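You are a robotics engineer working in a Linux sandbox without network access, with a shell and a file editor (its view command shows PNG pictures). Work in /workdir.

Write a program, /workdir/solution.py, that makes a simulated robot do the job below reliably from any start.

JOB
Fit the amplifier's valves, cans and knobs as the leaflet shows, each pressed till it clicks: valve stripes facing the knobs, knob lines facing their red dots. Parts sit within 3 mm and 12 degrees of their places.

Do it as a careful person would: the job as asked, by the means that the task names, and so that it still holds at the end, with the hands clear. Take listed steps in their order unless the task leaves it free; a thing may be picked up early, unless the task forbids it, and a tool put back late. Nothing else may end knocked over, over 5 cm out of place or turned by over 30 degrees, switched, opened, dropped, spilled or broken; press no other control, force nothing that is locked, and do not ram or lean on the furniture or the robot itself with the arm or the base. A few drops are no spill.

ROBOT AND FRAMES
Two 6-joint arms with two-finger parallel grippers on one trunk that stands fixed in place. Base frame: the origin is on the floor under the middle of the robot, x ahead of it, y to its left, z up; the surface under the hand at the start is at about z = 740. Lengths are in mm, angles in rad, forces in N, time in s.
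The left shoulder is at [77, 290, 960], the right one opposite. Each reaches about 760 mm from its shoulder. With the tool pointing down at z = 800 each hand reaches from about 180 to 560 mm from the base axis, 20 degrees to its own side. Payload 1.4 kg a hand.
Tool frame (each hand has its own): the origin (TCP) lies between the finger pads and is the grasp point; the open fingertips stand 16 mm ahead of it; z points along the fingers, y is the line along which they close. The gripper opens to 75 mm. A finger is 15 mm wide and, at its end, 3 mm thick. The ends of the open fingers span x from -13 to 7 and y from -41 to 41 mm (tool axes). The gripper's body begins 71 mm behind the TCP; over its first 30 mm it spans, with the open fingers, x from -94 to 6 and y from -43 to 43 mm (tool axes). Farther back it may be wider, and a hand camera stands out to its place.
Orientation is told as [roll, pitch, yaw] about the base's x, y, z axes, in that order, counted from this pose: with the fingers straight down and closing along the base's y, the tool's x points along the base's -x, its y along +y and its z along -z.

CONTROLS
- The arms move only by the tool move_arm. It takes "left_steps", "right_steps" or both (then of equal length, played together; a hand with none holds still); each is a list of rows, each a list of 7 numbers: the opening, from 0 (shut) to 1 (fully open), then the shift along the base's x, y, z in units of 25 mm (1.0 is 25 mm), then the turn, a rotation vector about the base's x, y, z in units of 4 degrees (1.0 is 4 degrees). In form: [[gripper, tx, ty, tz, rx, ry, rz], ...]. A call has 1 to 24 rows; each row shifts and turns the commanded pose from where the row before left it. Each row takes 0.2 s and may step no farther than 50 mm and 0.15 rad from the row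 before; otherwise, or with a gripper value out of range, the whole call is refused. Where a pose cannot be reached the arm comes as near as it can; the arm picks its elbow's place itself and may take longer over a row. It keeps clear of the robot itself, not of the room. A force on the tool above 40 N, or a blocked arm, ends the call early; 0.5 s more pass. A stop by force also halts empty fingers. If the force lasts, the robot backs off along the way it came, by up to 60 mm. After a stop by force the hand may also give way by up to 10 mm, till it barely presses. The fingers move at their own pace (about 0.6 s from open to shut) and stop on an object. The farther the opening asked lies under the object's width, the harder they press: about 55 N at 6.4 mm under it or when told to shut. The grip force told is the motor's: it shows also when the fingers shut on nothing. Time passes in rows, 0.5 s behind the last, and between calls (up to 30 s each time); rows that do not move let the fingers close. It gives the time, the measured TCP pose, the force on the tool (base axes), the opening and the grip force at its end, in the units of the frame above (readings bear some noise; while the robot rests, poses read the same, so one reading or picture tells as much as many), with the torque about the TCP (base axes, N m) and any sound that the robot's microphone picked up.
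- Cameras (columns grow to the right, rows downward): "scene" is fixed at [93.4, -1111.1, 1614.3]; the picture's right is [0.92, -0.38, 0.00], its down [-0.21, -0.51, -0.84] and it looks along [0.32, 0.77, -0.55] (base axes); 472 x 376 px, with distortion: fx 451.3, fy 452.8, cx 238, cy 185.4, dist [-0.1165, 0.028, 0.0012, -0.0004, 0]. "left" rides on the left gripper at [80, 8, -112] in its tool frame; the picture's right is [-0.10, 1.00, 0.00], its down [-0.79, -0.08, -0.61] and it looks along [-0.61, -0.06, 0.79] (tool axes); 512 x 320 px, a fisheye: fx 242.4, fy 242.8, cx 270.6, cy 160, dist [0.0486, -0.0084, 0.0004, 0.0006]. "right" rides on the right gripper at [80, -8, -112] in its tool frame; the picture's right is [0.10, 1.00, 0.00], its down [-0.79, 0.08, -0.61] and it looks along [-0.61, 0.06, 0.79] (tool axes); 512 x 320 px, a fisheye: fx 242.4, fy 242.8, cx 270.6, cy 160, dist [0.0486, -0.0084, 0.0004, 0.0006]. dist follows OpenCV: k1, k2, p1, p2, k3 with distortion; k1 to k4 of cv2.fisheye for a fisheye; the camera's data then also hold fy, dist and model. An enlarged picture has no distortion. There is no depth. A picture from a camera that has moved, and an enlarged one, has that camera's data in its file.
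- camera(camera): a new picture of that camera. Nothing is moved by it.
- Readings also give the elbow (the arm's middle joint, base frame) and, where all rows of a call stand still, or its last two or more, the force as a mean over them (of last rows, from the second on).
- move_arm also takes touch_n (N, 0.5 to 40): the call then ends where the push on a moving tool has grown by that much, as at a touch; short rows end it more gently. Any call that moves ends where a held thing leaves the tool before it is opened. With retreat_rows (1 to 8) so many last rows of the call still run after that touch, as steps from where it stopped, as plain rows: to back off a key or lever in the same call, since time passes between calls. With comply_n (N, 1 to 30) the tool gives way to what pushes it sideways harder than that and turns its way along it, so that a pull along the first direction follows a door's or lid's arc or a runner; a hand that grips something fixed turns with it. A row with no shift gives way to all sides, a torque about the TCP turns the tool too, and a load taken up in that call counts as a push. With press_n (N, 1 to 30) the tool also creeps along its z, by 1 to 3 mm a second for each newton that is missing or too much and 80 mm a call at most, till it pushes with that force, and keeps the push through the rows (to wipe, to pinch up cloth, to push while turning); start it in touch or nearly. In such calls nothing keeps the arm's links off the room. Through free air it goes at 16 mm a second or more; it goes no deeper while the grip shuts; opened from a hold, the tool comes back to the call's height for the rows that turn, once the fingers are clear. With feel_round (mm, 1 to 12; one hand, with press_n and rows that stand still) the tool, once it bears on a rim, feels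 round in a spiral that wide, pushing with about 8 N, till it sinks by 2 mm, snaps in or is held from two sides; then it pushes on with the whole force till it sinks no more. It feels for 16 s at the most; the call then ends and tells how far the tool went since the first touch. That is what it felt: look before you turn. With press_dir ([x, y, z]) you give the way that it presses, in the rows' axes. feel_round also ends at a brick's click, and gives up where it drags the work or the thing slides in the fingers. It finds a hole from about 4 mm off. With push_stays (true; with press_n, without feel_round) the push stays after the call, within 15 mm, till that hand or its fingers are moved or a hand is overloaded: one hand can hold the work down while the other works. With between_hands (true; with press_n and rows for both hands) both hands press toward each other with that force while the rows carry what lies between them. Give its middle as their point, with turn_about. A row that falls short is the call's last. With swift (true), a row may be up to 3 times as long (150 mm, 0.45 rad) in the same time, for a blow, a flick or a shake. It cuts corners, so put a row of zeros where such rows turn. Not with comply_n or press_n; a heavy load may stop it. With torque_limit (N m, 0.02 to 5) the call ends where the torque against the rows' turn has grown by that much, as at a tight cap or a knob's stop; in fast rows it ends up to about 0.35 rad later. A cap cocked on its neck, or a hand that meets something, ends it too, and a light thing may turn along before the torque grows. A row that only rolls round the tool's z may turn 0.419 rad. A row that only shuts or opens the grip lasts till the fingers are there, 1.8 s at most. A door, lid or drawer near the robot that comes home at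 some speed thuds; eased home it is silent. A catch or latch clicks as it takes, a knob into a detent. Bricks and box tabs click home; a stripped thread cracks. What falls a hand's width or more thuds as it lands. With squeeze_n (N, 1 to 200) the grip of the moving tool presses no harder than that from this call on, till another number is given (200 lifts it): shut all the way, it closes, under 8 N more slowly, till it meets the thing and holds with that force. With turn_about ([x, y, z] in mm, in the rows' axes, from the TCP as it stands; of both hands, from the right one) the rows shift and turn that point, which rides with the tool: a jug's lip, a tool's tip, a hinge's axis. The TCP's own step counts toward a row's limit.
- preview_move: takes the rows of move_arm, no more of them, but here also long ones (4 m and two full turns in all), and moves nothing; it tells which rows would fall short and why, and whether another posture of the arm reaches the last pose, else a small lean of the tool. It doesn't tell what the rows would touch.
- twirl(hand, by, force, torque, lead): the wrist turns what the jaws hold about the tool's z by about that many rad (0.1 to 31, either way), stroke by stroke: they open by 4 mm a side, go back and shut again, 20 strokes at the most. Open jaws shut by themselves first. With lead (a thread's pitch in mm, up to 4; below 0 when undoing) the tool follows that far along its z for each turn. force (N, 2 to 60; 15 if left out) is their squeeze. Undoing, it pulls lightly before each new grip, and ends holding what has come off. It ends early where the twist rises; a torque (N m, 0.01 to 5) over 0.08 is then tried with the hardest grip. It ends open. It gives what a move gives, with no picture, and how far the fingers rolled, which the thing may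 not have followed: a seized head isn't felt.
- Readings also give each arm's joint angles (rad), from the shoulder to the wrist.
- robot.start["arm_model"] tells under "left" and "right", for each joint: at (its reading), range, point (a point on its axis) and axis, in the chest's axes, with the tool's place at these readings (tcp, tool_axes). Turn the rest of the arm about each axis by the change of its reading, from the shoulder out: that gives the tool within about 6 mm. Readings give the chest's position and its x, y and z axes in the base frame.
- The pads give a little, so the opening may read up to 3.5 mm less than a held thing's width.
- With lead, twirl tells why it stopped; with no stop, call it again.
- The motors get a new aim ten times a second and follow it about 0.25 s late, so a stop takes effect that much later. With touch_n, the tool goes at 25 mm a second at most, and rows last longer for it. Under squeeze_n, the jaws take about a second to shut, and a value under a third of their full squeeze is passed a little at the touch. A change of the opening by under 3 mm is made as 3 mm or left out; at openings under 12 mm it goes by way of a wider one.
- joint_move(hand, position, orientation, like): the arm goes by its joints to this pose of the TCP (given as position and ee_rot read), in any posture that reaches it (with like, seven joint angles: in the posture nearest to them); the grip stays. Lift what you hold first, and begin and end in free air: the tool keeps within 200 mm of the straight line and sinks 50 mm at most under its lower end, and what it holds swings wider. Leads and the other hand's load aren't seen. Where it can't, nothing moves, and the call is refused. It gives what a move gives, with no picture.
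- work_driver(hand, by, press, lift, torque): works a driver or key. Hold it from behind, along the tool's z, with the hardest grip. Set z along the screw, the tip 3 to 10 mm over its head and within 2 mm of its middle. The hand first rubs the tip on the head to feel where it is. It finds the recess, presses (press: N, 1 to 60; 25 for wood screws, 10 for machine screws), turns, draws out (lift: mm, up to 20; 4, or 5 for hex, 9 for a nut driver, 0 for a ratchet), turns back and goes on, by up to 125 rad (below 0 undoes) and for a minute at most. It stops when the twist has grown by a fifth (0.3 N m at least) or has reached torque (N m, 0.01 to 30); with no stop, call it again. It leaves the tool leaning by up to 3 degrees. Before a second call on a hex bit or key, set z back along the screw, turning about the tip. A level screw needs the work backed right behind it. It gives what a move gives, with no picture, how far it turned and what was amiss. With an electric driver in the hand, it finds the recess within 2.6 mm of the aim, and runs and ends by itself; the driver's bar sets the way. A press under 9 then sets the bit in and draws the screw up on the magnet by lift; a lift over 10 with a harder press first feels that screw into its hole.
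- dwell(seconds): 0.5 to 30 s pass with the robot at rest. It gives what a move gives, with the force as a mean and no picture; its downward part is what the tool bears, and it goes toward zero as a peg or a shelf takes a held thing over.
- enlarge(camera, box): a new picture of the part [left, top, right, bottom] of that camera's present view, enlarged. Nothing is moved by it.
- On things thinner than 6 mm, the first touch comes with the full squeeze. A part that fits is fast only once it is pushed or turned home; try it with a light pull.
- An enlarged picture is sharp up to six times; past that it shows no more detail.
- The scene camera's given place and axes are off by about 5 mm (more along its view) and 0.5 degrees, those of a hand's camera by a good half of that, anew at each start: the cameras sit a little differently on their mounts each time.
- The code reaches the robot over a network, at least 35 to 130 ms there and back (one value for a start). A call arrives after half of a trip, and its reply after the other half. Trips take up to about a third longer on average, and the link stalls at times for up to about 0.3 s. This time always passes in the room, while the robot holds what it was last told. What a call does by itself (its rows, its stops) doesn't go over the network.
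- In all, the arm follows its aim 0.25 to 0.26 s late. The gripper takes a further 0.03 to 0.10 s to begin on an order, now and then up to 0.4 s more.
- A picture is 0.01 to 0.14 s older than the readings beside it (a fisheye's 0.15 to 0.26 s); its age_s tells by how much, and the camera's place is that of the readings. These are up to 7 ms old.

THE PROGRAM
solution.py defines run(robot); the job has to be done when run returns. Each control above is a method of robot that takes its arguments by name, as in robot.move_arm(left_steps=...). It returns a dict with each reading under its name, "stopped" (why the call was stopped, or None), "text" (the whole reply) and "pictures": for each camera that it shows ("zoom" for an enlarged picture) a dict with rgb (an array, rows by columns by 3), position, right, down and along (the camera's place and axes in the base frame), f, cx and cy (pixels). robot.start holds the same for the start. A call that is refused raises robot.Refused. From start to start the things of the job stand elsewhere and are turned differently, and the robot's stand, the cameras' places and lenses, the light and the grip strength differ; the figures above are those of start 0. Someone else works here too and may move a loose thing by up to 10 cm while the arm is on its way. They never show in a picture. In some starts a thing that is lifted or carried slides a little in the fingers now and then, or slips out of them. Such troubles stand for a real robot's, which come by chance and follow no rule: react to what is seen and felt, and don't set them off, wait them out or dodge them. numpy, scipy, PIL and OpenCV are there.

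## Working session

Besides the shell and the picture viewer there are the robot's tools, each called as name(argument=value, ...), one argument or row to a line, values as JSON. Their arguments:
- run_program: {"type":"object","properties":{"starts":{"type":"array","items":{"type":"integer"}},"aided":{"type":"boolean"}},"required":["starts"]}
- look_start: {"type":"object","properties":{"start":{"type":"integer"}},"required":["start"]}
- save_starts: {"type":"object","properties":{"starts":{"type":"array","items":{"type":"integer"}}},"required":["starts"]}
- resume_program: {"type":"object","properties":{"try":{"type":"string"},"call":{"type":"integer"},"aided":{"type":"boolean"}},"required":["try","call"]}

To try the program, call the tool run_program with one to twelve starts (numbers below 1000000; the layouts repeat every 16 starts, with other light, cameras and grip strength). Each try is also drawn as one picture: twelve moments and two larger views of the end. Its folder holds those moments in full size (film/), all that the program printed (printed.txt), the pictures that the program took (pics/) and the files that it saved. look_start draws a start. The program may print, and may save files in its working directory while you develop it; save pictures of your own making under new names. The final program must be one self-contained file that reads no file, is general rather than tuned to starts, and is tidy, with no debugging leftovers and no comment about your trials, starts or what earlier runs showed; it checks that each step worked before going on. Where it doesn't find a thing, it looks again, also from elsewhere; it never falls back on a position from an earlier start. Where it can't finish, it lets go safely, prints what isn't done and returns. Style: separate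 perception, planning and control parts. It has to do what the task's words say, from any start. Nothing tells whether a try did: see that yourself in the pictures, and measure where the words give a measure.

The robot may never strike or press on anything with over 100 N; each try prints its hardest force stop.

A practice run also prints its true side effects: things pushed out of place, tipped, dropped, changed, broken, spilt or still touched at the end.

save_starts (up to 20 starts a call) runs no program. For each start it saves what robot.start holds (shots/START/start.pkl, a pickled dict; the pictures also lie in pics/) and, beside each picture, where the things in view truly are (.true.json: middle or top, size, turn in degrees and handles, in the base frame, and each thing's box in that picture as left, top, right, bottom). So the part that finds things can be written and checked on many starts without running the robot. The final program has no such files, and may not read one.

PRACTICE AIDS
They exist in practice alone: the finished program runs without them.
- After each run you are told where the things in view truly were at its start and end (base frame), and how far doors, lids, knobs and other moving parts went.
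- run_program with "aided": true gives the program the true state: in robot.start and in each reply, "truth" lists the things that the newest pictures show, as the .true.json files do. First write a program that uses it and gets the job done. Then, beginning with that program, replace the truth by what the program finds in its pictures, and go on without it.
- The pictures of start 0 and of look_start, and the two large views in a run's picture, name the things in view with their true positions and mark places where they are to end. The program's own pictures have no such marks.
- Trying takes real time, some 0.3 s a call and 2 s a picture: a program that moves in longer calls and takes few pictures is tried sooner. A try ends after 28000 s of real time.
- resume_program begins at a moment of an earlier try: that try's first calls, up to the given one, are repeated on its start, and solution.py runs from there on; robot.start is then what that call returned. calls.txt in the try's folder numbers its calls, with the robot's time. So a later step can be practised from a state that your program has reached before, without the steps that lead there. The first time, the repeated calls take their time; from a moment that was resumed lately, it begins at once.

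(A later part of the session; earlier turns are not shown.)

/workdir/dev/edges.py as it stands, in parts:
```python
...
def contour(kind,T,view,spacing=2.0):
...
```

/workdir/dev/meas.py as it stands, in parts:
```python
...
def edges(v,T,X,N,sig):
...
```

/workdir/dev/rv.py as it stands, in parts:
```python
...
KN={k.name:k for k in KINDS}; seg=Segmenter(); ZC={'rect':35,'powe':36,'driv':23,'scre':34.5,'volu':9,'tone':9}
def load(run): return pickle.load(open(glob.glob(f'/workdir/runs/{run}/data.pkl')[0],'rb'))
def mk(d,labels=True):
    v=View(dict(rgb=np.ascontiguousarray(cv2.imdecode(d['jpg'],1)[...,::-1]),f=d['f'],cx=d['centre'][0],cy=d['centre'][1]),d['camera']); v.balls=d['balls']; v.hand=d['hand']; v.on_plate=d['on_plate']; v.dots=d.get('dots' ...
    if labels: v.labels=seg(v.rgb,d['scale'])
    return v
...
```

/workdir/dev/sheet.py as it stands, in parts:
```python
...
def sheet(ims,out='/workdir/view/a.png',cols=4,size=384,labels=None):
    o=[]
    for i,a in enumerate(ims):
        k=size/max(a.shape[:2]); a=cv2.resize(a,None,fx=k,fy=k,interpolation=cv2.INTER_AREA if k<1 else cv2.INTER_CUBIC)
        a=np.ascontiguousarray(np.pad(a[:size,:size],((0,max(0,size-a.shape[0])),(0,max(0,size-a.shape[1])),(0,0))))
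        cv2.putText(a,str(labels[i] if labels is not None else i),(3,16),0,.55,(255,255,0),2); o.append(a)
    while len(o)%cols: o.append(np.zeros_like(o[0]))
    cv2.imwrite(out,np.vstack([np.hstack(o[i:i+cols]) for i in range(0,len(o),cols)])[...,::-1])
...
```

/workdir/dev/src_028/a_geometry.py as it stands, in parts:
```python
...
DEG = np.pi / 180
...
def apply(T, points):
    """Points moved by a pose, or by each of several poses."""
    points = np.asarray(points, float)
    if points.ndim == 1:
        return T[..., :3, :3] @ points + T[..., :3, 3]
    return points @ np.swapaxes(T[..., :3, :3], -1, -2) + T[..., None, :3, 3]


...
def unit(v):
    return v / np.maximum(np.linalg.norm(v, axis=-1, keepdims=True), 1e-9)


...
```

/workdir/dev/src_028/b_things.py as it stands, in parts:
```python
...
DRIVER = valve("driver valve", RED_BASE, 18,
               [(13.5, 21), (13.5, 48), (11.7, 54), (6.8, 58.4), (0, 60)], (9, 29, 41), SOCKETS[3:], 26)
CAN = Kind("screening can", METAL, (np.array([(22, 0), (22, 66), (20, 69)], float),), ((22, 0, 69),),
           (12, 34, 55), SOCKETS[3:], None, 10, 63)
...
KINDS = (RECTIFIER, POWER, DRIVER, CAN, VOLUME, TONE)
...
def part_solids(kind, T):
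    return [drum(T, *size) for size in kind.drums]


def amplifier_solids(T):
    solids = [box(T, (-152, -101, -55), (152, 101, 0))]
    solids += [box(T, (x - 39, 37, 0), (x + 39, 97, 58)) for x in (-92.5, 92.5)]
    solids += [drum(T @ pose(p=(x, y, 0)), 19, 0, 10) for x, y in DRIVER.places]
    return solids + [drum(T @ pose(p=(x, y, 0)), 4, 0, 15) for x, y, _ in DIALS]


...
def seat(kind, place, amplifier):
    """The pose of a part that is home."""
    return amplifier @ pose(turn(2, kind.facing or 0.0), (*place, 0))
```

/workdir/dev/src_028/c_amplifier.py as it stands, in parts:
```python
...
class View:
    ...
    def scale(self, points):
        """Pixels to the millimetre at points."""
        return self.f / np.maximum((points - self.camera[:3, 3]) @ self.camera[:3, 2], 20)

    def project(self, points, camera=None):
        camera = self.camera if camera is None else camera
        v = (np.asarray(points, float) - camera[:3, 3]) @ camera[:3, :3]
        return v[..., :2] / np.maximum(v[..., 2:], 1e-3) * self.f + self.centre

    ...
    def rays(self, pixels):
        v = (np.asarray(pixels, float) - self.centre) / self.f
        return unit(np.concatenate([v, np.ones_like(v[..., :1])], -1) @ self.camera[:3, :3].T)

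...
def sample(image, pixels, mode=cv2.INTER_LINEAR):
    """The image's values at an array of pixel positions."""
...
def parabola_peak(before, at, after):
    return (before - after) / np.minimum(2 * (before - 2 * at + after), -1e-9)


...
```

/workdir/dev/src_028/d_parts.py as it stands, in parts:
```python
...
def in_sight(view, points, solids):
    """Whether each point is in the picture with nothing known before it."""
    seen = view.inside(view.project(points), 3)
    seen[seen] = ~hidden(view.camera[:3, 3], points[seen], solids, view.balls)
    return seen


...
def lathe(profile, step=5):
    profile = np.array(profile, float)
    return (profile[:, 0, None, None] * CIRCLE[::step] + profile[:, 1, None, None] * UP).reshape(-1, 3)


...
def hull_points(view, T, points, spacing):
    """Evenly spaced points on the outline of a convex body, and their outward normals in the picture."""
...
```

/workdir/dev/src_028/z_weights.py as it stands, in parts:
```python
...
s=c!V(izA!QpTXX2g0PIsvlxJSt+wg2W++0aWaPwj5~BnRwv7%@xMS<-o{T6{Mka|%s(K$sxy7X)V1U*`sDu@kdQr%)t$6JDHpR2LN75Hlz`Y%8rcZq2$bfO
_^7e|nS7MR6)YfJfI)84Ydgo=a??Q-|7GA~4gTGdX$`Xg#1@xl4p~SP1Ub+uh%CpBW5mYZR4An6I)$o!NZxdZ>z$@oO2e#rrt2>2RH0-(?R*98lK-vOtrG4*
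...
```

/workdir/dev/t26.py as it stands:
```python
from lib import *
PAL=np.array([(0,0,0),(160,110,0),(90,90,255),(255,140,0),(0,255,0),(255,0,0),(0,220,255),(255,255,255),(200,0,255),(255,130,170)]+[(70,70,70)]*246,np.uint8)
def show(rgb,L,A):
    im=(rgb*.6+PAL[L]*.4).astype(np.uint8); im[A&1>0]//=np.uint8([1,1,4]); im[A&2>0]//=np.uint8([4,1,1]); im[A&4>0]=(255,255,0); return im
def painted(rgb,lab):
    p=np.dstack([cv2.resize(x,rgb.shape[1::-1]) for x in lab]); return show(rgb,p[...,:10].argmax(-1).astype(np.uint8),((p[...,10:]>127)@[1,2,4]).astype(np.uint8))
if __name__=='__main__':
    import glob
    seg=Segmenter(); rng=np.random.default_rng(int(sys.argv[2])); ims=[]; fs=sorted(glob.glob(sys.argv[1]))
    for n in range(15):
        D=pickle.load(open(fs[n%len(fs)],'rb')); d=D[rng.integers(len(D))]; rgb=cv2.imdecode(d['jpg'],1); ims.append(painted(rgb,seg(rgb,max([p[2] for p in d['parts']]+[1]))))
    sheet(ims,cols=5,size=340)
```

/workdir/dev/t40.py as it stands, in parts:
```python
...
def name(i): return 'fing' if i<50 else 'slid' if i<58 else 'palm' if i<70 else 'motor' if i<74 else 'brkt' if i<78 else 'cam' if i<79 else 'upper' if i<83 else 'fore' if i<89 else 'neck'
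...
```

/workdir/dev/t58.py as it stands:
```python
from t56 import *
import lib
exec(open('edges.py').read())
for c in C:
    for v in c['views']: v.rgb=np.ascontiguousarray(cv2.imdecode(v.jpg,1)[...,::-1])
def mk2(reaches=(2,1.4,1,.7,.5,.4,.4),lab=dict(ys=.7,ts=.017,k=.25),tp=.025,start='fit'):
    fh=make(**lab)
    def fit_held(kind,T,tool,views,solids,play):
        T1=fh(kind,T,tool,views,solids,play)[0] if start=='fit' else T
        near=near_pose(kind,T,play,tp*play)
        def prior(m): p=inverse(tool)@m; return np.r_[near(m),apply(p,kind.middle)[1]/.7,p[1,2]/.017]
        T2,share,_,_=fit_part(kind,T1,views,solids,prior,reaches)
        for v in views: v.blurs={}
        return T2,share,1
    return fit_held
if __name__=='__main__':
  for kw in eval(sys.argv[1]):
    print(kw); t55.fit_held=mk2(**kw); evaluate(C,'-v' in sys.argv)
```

```bash
cd /workdir/dev; cat oracle.py | head -60; cat > t59.py <<'E'
from t58 import *
want=eval(sys.argv[1]); ims=[];labs=[]; fh=mk2()
for c in C:
    if (int(c['src'][0]),c['src'][1]) in want:
        kind=KN[c['kind']]; T=fh(kind,c['T'],c['tool'],c['views'],c['sol'],3 if c['first'] else 1.5)[0]
        print(c['src'],'prior-oracle',((c['T']-c['oracle'])[:3,3]).round(1),((c['T']-c['oracle'])[:3,2]/DEG).round(1),'oracle tilt',(c['oracle'][:2,2]/DEG).round(1))
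        for v in c['views']:
            g=(255*(v.rgb/255.)**.6).astype(np.uint8); Z=2
            for m in (0,1):
                im=cv2.resize(g,None,fx=Z,fy=Z,interpolation=cv2.INTER_CUBIC); W=T if m else c['oracle']
                P,N,tr=contour(kind,W,v,2.5)
                for p in v.project(apply(W,P)): cv2.circle(im,tuple(int(a*16) for a in np.clip((p+.5)*Z-.5,-999,1999)),20,(255,255,0) if m else (255,0,255),-1,cv2.LINE_AA,4)
                x,y=np.clip(v.project(apply(W,kind.middle*.8))*Z,260,1024-260).astype(int)
                ims.append(np.ascontiguousarray(im[y-260:y+260,x-260:x+260])); labs.append(f"{c['src']} {v.hand[0]} {v.dots}")
sheet(ims,cols=4,size=460,labels=labs)
E
python t59.py "[(72,82),(75,50),(70,58),(69,85)]"
```

```text
AMPS=pickle.load(open('/workdir/dev/amps.pkl','rb'))
def true_frame():
    A=min(AMPS.values(),key=lambda A:np.linalg.norm(A[:3]-G.amp[:3])); return G.fitter.calibration.amplifier@inverse(A if np.linalg.norm(A-G.amp)<3 else G.amp)
def true_of(kind,T):
    W=true_frame(); c=apply(T,(0,0,ZC[kind.name[:4]])); ts=[t for t in G.truth or [] if t['name']==kind.name]
    if not ts: return None
    t=min(ts,key=lambda t:np.linalg.norm(apply(W,np.array(t['centre'],float))-c)); return apply(W,np.array(t['centre'],float)),t['tilt']*DEG,t['yaw']*DEG+np.arctan2(W[1,0],W[0,0])
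def oracle_fit(kind,T,tool,views,solids,play):
    tr=true_of(kind,T); zc=(0,0,ZC[kind.name[:4]])
    if tr is None or np.linalg.norm(tr[0]-apply(T,zc))>45: return T,0.,1.
    c,tilt,yaw=tr; T0=T; s=1. if any(v.dots for v in views) and len(views)>1 else 2.
    def prior(M,k=1):
        p=inverse(tool)@M; return np.r_[(apply(M,zc)-c)/s*k,(np.arccos(np.clip(M[2,2],-1,1))-tilt)/.015*k if tilt>.03 else 0,M[:2,2]/.015*k*(tilt<=.03),near_pose(kind,T0,3,.08)(M),apply(p,kind.middle)[1]/1.5,p[1,2]/.04]
    T=nudged(T,least_squares(lambda x:prior(nudged(T0,x)),np.zeros(6),x_scale=[1,1,1,.02,.02,.02]).x); T1=T
    T,share,_,per=fit_part(kind,T,views,solids,lambda M:prior(M,2),(1.4,1,.7,.5,.4,.4))
    P('oracle',[v.index for v in views],'dead->truth',difference(T0@pose(p=zc),T1@pose(p=zc))[:5]*D6[:5],'->edges',difference(T1@pose(p=zc),T@pose(p=zc))[:5]*D6[:5],f'{share:.2f}')
    for v in views: G.views[v.index]['oracle']=T
    return T,.9,1.
fit_held=oracle_fit
_read_mark=read_mark
def read_mark(part,views,solids):
    _read_mark(part,views,solids); tr=true_of(part.kind,part.pose)
    if part.kind.facing and tr and tr[1]<.3 and np.linalg.norm(tr[0]-part.middle)<16:
        d=wrapped(tr[2]+part.kind.facing-np.arctan2(part.pose[1,0],part.pose[0,0]))
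        if abs(d)>6*DEG and part.oriented(16): P('mark was off',round(d/DEG))
        part.pose=part.pose@pose(turn(2,d)); part.odds=np.eye(360)[0]; part.may_have_rolled(2)
_inspect=Fitter.inspect
def inspect(s):
    _inspect(s); hand=s.holder
    for _ in range(1):
        odds=np.roll(np.exp(-np.abs(np.arange(360)-180)/10.),s.rng.integers(360)); parts,cost=meeting_poses(s.rooms_alone()[hand],s.part.kind,s.grasp,s.rng)
        if not len(parts): break
        q=s.calibration.joints(hand,parts@s.grasp)[0]; q=q[np.argmin(cost+joint_travel(s.arms.joints(hand),q)/300+s.rng.uniform(0,1,len(q)))]
        s.make_way(hand,[s.calibration.tool(hand,q)]); s.go(hand,q); views=[s.look_at_held(hand)]
        for _ in range(2):
            if s.move_to_part(OTHER[hand],s.held(),views,mark=0,flattest=-20): views.append(s.look_at_held(OTHER[hand])); views[-1].slack=2.
        s.measure_held(views,4)
Fitter.inspect=inspect

LAY=pickle.load(open('/workdir/dev/layouts.pkl','rb')); KN={k.name:k for k in KINDS}
_map=Scene.map
def smap(s,views):
    first=not s.fitted; _map(s,views)
    if first:
        L=min(LAY.values(),key=lambda L:np.linalg.norm(L['amp']-G.amp)); W=true_frame()
        P('leaf err',None if s.leaflet is None else difference(W@L['leaf'],s.leaflet)[[0,1,5]]*[1,1,57],'boards',[min(np.linalg.norm((W@b)[:3,3]-x[:3,3]) for b in L['boards']).round(1) for x in s.boards]); s.leaflet=W@L['leaf']; s.boards=[W@b for b in L['boards']]
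        for n,T in [p[:2] for p in L['parts']]:
            p=Part(KN[n],W@T)
            if not any(q.kind is p.kind and np.linalg.norm(q.middle-p.middle)<15 for q in s.loose):
                P('MISSED',n,p.middle); s.loose=[q for q in s.loose if not overlap(p,q)]
                if len(s.loose_parts(p.kind))<len(p.kind.places): s.loose.append(p)
Scene.map=smap
('69', 85) prior-oracle [ 3.6  1.8 -0. ] [-0.1 -0.4  0. ] oracle tilt [0.  0.5]
('70', 58) prior-oracle [ 6.  -4.4 -3.1] [-3.5  3.5  0.2] oracle tilt [ 3.5 -3.4]
('72', 82) prior-oracle [ 0.4 -0.1 -1.2] [2.6 2.6 0.1] oracle tilt [-2.1 -2.7]
('75', 50) prior-oracle [ 0.5 -0.1 -0.6] [2.8 1.8 0. ] oracle tilt [-1.9 -1.6]
```

View /workdir/view/a.png

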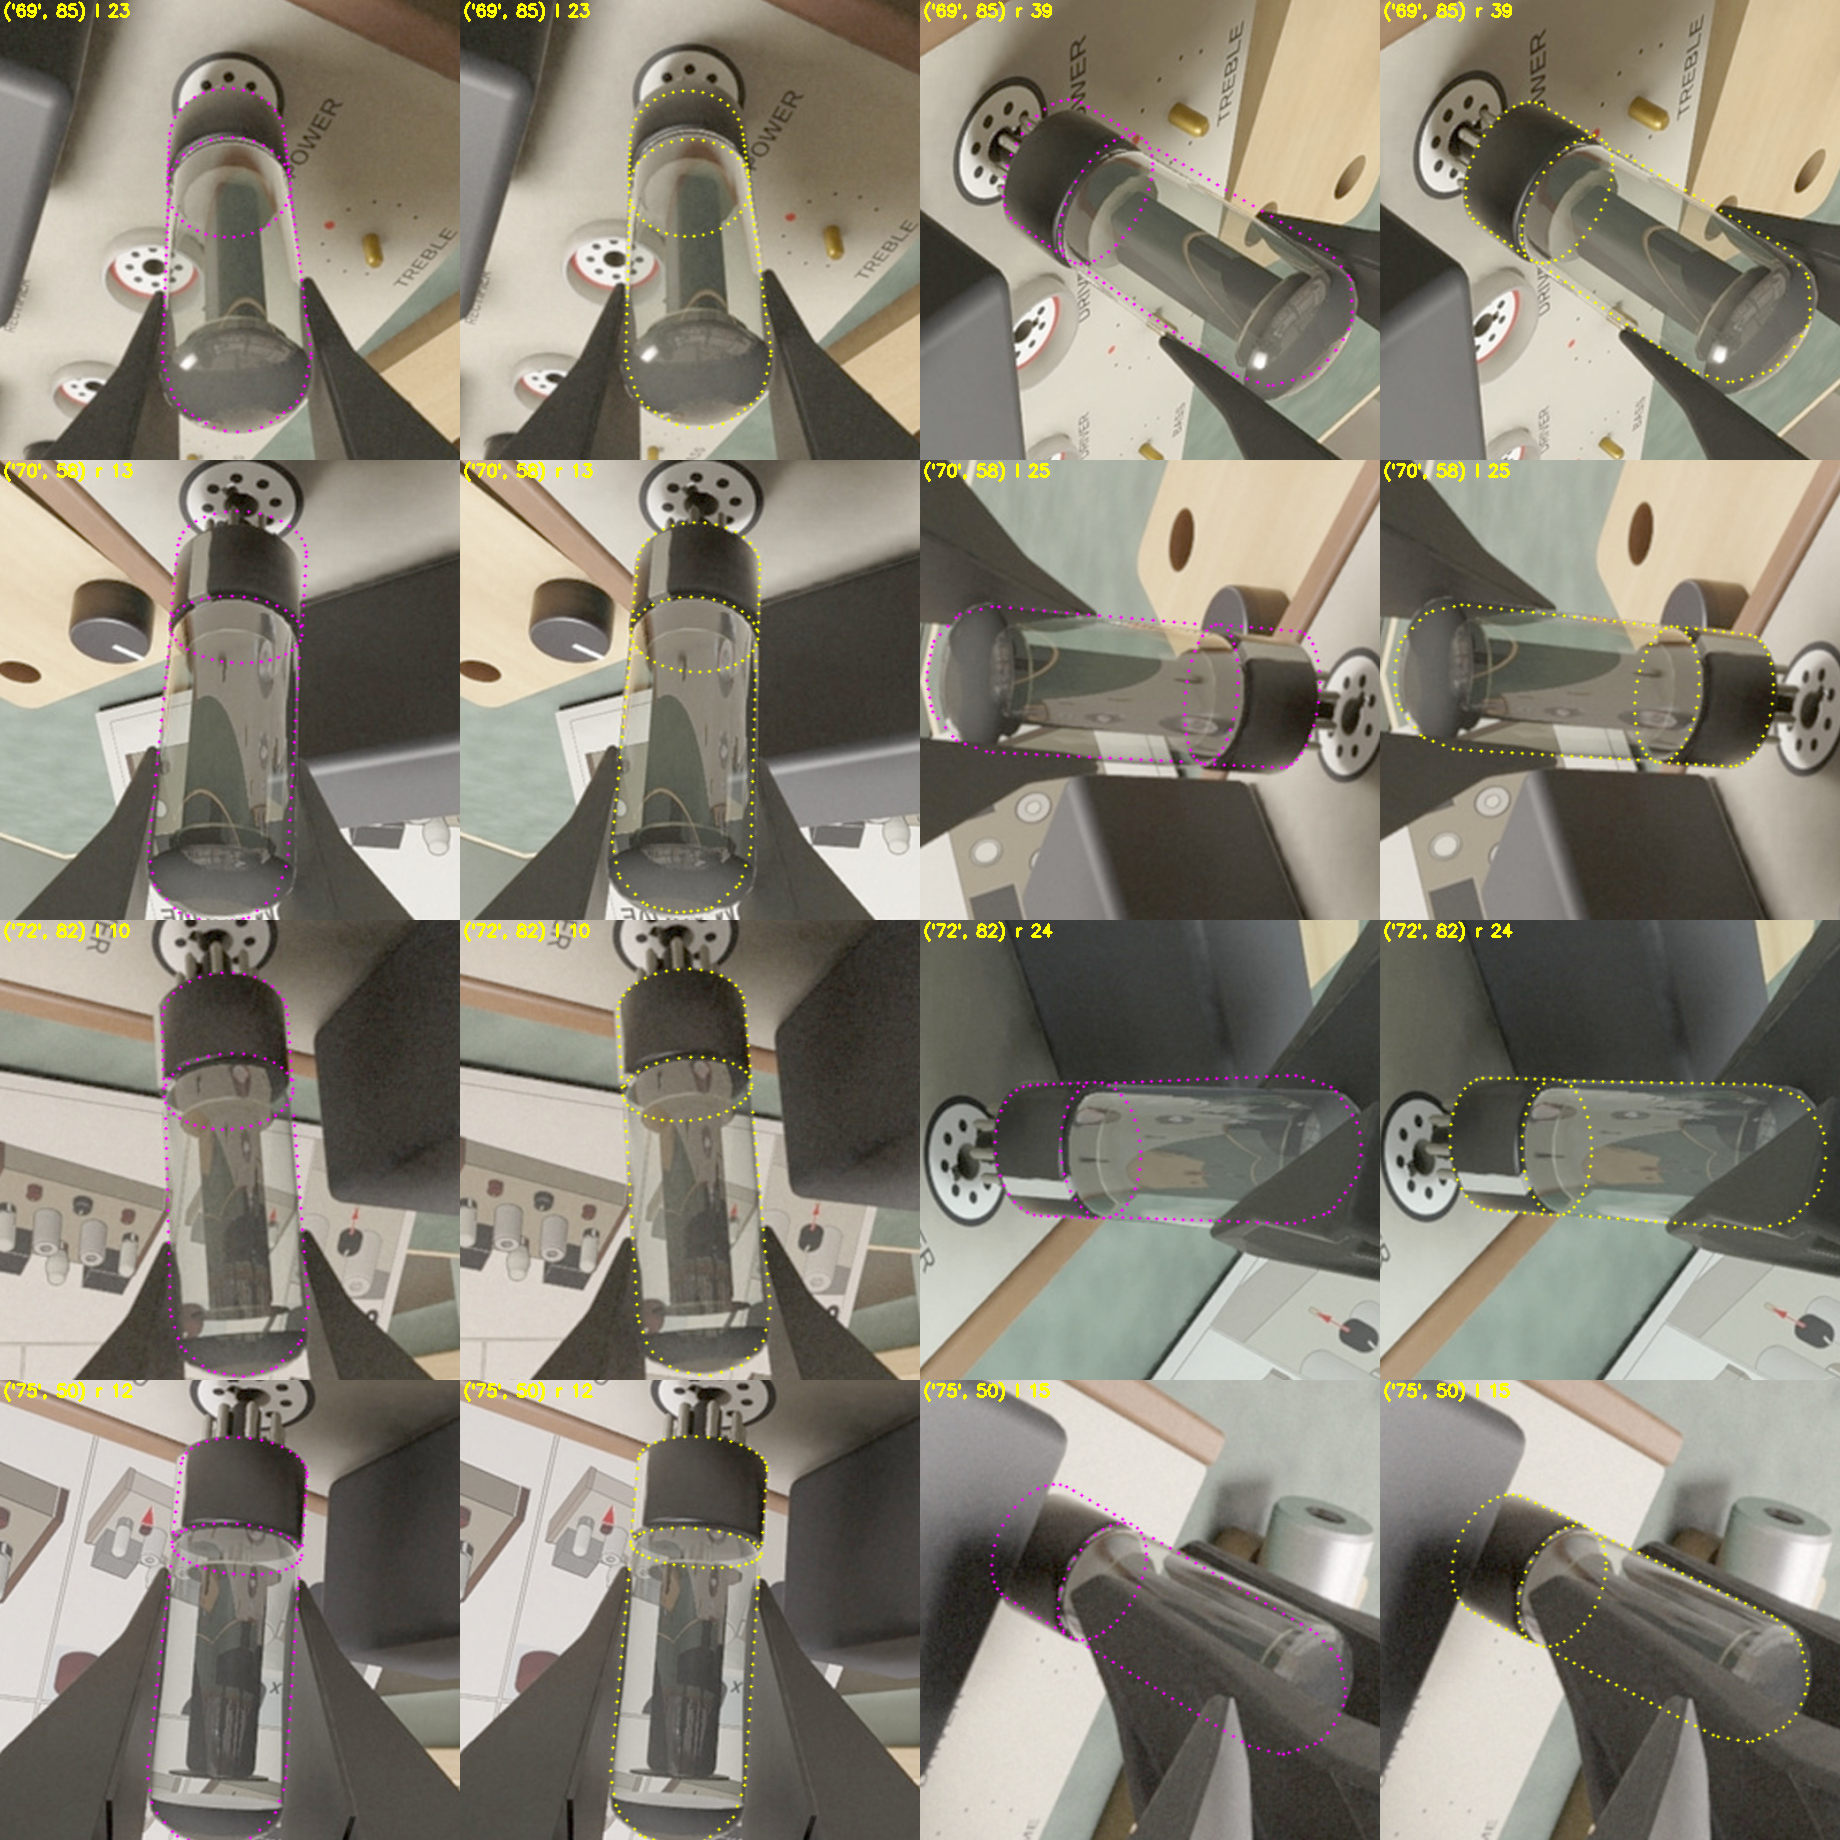

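```bash
cd /workdir/dev; cat > t60.py <<'E'
"""mean gradient profile across the model contour of seated parts"""
from rv import *
exec(open('edges.py').read())
acc={}; across=np.arange(-12,13)*.2
for p in sorted(glob.glob('/workdir/runs/030_*/data.pkl')):
    D=pickle.load(open(p,'rb'))
    for d in D['views']:
        if d['dots']<18 or not d['fitted']: continue
        v=mk(d,False); img=None
        for k,pl in d['fitted']:
            kind=KN[k]; T=seat(kind,pl,d['amp'])
            if kind is DRIVER and (CAN.name,pl) in d['fitted']: continue
            sc=v.scale(apply(T,kind.middle))
            if sc<1.7 or sc>6: continue
            sol=amplifier_solids(d['amp'])+[s for k2,p2 in d['fitted'] if (k2,p2)!=(k,pl) for s in part_solids(KN[k2],seat(KN[k2],p2,d['amp']))]
            if img is None: img=cv2.GaussianBlur(np.log(v.rgb+np.float32(12)),(0,0),.7)
            for j,prof in enumerate(kind.pieces):
                P,N=hull_points(v,T,lathe(prof),1.5)
                if not len(P): continue
                ok=in_sight(v,apply(T,P),sol); P,N=P[ok],N[ok]
                if not len(P): continue
                px=v.project(apply(T,P)); s=v.scale(apply(T,P))
                g=px[:,None]+N[:,None]*s[:,None,None]*across[:,None]
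                sl=np.linalg.norm(sample(img,g+N[:,None]*.5)-sample(img,g-N[:,None]*.5),axis=-1); sl=sl/(sl.max(1,keepdims=True)+.1)
                for pt,r in zip(P,sl):
                    z=pt[2]; edges=np.array(prof)[:,1]; near=np.abs(edges-z).argmin(); key=(k[:4],j,float(edges[near]) if abs(edges[near]-z)<.3 else float(z//8*8+4.01))
                    acc.setdefault(key,[]).append(r)
for key in sorted(acc):
    a=np.array(acc[key]); m=a.mean(0); i=np.clip(m.argmax(),1,23)
    if len(a)>150: print(key,len(a),f"peak {across[i]+.2*parabola_peak(*m[i-1:i+2]):+.2f} h{m[i]:.2f}",''.join(str(min(9,int(x/m.max()*9.99))) for x in m))
E
python t60.py
```

```text
('driv', 0, 12.01) 741 peak +1.41 h0.38 7766655667778998779998643
('driv', 0, 18.0) 2400 peak +0.17 h0.27 6667777777789998766655555
('driv', 0, 20.009999999999998) 160 peak +0.11 h0.45 8998765434689987643222222
('driv', 1, 20.009999999999998) 244 peak +0.03 h0.44 3444444445689966777754222
('driv', 1, 21.0) 1780 peak +0.79 h0.37 2222333445567899999877666
('driv', 1, 28.009999999999998) 736 peak +0.73 h0.33 6556667665568989986432222
('driv', 1, 36.01) 725 peak +0.63 h0.32 4444456678865689975432222
('driv', 1, 44.01) 699 peak +0.68 h0.30 6666777888887689986543333
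('driv', 1, 48.0) 524 peak -0.29 h0.36 3344456789999877877643332
('driv', 1, 52.01) 643 peak +1.46 h0.33 4444445556667888899998765
('driv', 1, 54.0) 884 peak +1.35 h0.30 4444555555556788889997543
('driv', 1, 58.4) 372 peak +0.47 h0.29 4455566677778999875544444
('driv', 1, 60.01) 179 peak +1.27 h0.34 4445555555666677799986433
('powe', 0, 0.0) 2274 peak +0.91 h0.64 2222222223467889998642211
('powe', 0, 4.01) 848 peak +0.23 h0.48 7778899999778996666543221
('powe', 0, 12.01) 894 peak -0.24 h0.58 5556667789999865321111110
('powe', 0, 20.0) 3461 peak -0.85 h0.26 7788899999999988776666666
('powe', 0, 20.009999999999998) 446 peak +0.03 h0.62 3457777655689974211000000
('powe', 1, 23.0) 2406 peak +0.22 h0.37 3444444445679998888888878
('powe', 1, 28.009999999999998) 1062 peak +0.18 h0.54 3333445677778985321111111
('powe', 1, 36.01) 1096 peak +0.15 h0.52 3333334457889985321111111
('powe', 1, 44.01) 1089 peak +0.09 h0.53 3333344444689974211111111
('powe', 1, 52.01) 1097 peak +0.15 h0.53 3333444455569984211111111
('powe', 1, 60.01) 1046 peak +0.18 h0.51 3334444556678985211111111
('powe', 1, 68.01) 991 peak +0.17 h0.48 4444555666779984211111111
('powe', 1, 72.0) 717 peak +0.25 h0.44 3344455566789998654432111
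('powe', 1, 76.01) 920 peak +1.62 h0.41 3333444445566778998999742
('powe', 1, 79.0) 1172 peak +1.75 h0.52 2222233333333456666799742
('powe', 1, 84.01) 463 peak +1.66 h0.40 2223445666777777778999853
('powe', 1, 84.1) 553 peak +0.77 h0.42 3345556667777679986543222
('rect', 0, 0.0) 3025 peak +0.85 h0.61 2233334444567789998653222
('rect', 0, 4.01) 1145 peak -0.81 h0.53 5566788999877765544432222
('rect', 0, 12.01) 1183 peak -0.33 h0.60 5555556689998754321111111
('rect', 0, 20.0) 3724 peak -0.93 h0.30 7777899999987665555555555
('rect', 0, 20.009999999999998) 578 peak +0.02 h0.60 3456787644699975321100001
('rect', 1, 20.0) 2462 peak +0.75 h0.55 1122222233323579987666776
('rect', 1, 20.009999999999998) 541 peak +0.34 h0.60 3333444443247998655555433
('rect', 1, 28.009999999999998) 1247 peak +0.18 h0.44 4445556777789996433222211
('rect', 1, 36.01) 1235 peak +0.05 h0.45 3444566778899985422111111
('rect', 1, 42.0) 896 peak -0.13 h0.51 4444555457999864322211111
('rect', 1, 44.01) 1155 peak -0.05 h0.49 4445566656899864322112211
('rect', 1, 52.0) 653 peak -0.09 h0.57 3334444456899853211111111
('rect', 1, 52.01) 1136 peak -0.06 h0.53 4444445556899864221111111
('rect', 1, 60.01) 1103 peak -0.21 h0.51 4555555678999743211111111
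('rect', 1, 68.01) 1067 peak -0.26 h0.47 5666666678999754221111111
('rect', 1, 75.0) 674 peak +0.90 h0.42 3444444444679999999754322
('rect', 1, 76.01) 938 peak +0.47 h0.36 5555666677899999999987543
('rect', 1, 81.0) 855 peak +0.62 h0.48 4445566766656799986432222
('rect', 1, 83.4) 188 peak -1.05 h0.51 4566789997556676432211211
('rect', 1, 84.01) 274 peak -0.99 h0.43 3456899999877789987543332
('scre', 0, 0.0) 1078 peak +0.05 h0.43 3333333223689975444444444
('scre', 0, 4.01) 251 peak +0.04 h0.48 2111111234689974212222223
('scre', 0, 12.01) 241 peak +0.06 h0.50 2211111123589974221222223
('scre', 0, 20.009999999999998) 219 peak +0.03 h0.52 2221111123589964211122222
('scre', 0, 28.009999999999998) 203 peak +0.02 h0.43 2332212223589963222222233
('scre', 0, 36.01) 202 peak +0.02 h0.46 2233222223589863211111112
('scre', 0, 44.01) 174 peak +0.04 h0.50 2222222223579963211111111
('scre', 0, 52.01) 158 peak +0.05 h0.42 4444433333589963211111112
('scre', 0, 60.01) 158 peak +0.02 h0.46 3445543234689953222211122
('scre', 0, 66.0) 421 peak +0.03 h0.38 0113456667789963222221111
('scre', 0, 69.0) 290 peak +0.47 h0.72 0000000000125899742111111
```

```bash
cd /workdir/dev; cat > t60.py <<'E'
"""support function of seated parts, by the elevation of the outline's normal"""
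from rv import *
acc={}; across=np.arange(-15,16)*.2
for p in sorted(glob.glob('/workdir/runs/030_*/data.pkl'))+sorted(glob.glob('/workdir/runs/029_*/data.pkl')):
    D=pickle.load(open(p,'rb'))
    for d in D['views']:
        if d.get('dots',0)<18 or not d['fitted']: continue
        v=mk(d,False); img=None
        for k,pl in d['fitted']:
            kind=KN[k]; T=seat(kind,pl,d['amp'])
            if kind is DRIVER and (CAN.name,pl) in d['fitted']: continue
            sc=v.scale(apply(T,kind.middle))
            if sc<1.7 or sc>6: continue
            sol=amplifier_solids(d['amp'])+[s for k2,p2 in d['fitted'] if (k2,p2)!=(k,pl) for s in part_solids(KN[k2],seat(KN[k2],p2,d['amp']))]
            if img is None: img=cv2.GaussianBlur(np.log(v.rgb+np.float32(12)),(0,0),.7)
            for j,prof in enumerate(kind.pieces):
                if j==0 and kind.is_valve: continue
                P,N=hull_points(v,T,lathe(prof),1.5)
                if not len(P): continue
                W=apply(T,P); ok=in_sight(v,W,sol); P,N,W=P[ok],N[ok],W[ok]
                if not len(P): continue
                px=v.project(W); s=v.scale(W); tang=N[:,::-1]*[-1,1]
                n3=unit(np.cross(v.rays(px),v.rays(px+tang))); n3*=np.sign(np.sum((v.project(W+n3)-px)*N,-1))[:,None]
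                gain=np.sum((v.project(W+n3*.1)-px)*N,-1)*10
                g=px[:,None]+N[:,None]*gain[:,None,None]*across[:,None]
                sl=np.linalg.norm(sample(img,g+N[:,None]*.5)-sample(img,g-N[:,None]*.5),axis=-1); sl=sl/(sl.max(1,keepdims=True)+.1)
                for n,r,pt in zip(n3,sl,P):
                    th=np.arcsin(n[2])/DEG
                    if th>-20 and (j==0 or pt[2]>prof[0][1]+3): acc.setdefault((k[:4],int(round(th/8)*8)),[]).append(r)
for key in sorted(acc):
    a=np.array(acc[key]); m=a.mean(0); i=np.clip(m.argmax(),1,29); kind=next(K for K in KINDS if K.name[:4]==key[0]); th=key[1]*DEG; h=(kind.pieces[-1]@(np.cos(th),np.sin(th))).max()
    if len(a)>100 and key[0] in sys.argv[1]: pk=across[i]+.2*parabola_peak(*m[i-1:i+2]); print(key,len(a),f"model {h:.2f} peak {pk:+.2f} h{m[i]:.2f}",''.join(str(min(9,int(x/m.max()*9.99))) for x in m))
E
python t60.py "rect powe driv scre volu tone"
```

```text
('driv', 0) 2329 model 13.50 peak +0.64 h0.30 6655555666777777789975433222222
('driv', 8) 244 model 20.05 peak -0.30 h0.45 2233333334679998766776432222222
('driv', 16) 687 model 26.21 peak +1.39 h0.31 4444444455556678999999997654333
('driv', 24) 169 model 32.65 peak +0.45 h0.27 4444455666655567999889986544444
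('driv', 32) 223 model 38.54 peak +1.15 h0.28 3333344444444456889999875333333
('driv', 40) 251 model 43.67 peak +1.19 h0.36 2333333445544556777899964333233
('driv', 48) 556 model 47.96 peak +1.33 h0.34 3333344455555566677789986543333
('driv', 56) 120 model 52.22 peak +0.58 h0.31 3344556666667778899975432233333
('driv', 64) 130 model 55.47 peak +0.41 h0.28 3444555566777777899643334444444
('powe', 0) 6302 model 14.70 peak +0.14 h0.51 2333333344456679974211111111111
('powe', 8) 314 model 24.58 peak +0.31 h0.45 2223334444566689998753211111111
('powe', 16) 1250 model 33.98 peak +1.52 h0.42 2233333344444556778988997421111
('powe', 24) 312 model 43.73 peak +1.66 h0.60 1111111223222223456654699521111
('powe', 32) 297 model 52.63 peak +1.61 h0.56 1111222223333233456655798421111
('powe', 40) 246 model 60.51 peak +1.69 h0.46 2222222223344444555688899631111
('powe', 48) 769 model 67.45 peak +1.58 h0.40 2222223345666777777778999742222
('powe', 56) 179 model 73.86 peak +0.85 h0.45 2222233445566667778997422222222
('powe', 64) 144 model 78.83 peak +0.68 h0.42 2234578887688886579974211111111
('powe', 72) 128 model 82.27 peak +0.59 h0.49 2222344445666665589843222333222
('rect', -16) 3137 model 7.46 peak +0.11 h0.44 3334445556677889986432222111112
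('rect', -8) 406 model 13.46 peak -0.15 h0.51 2233344555458999854221111111111
('rect', 0) 1901 model 19.50 peak -0.06 h0.50 2333444555556899864221111111111
('rect', 8) 360 model 26.55 peak -0.07 h0.57 3333333334456799853211111111111
('rect', 16) 3389 model 34.42 peak -0.15 h0.48 3344555555677999754322111111111
('rect', 24) 229 model 43.57 peak +0.97 h0.47 2223333333333568998998632111111
('rect', 32) 970 model 51.87 peak +1.31 h0.44 3333334445555566678899986432222
('rect', 40) 158 model 59.73 peak +0.95 h0.46 2333444566655555689999753212221
('rect', 48) 223 model 66.89 peak +0.62 h0.49 2223333445556567899986432211111
('rect', 56) 272 model 72.74 peak +0.56 h0.50 3344445566766555799853221111222
('rect', 64) 415 model 77.19 peak -1.05 h0.49 2333456789998656799864222222222
('scre', -16) 142 model 21.15 peak +0.01 h0.46 1112223333223589864333333222222
('scre', -8) 159 model 21.79 peak +0.01 h0.44 1111222223333589853333333333333
('scre', 0) 1819 model 22.00 peak +0.03 h0.46 1122222222223589853221222222222
('scre', 16) 135 model 39.34 peak -0.61 h0.57 0000000012489755521000000000000
('scre', 32) 129 model 53.63 peak +0.34 h0.59 0000000000001246997521111111111
```

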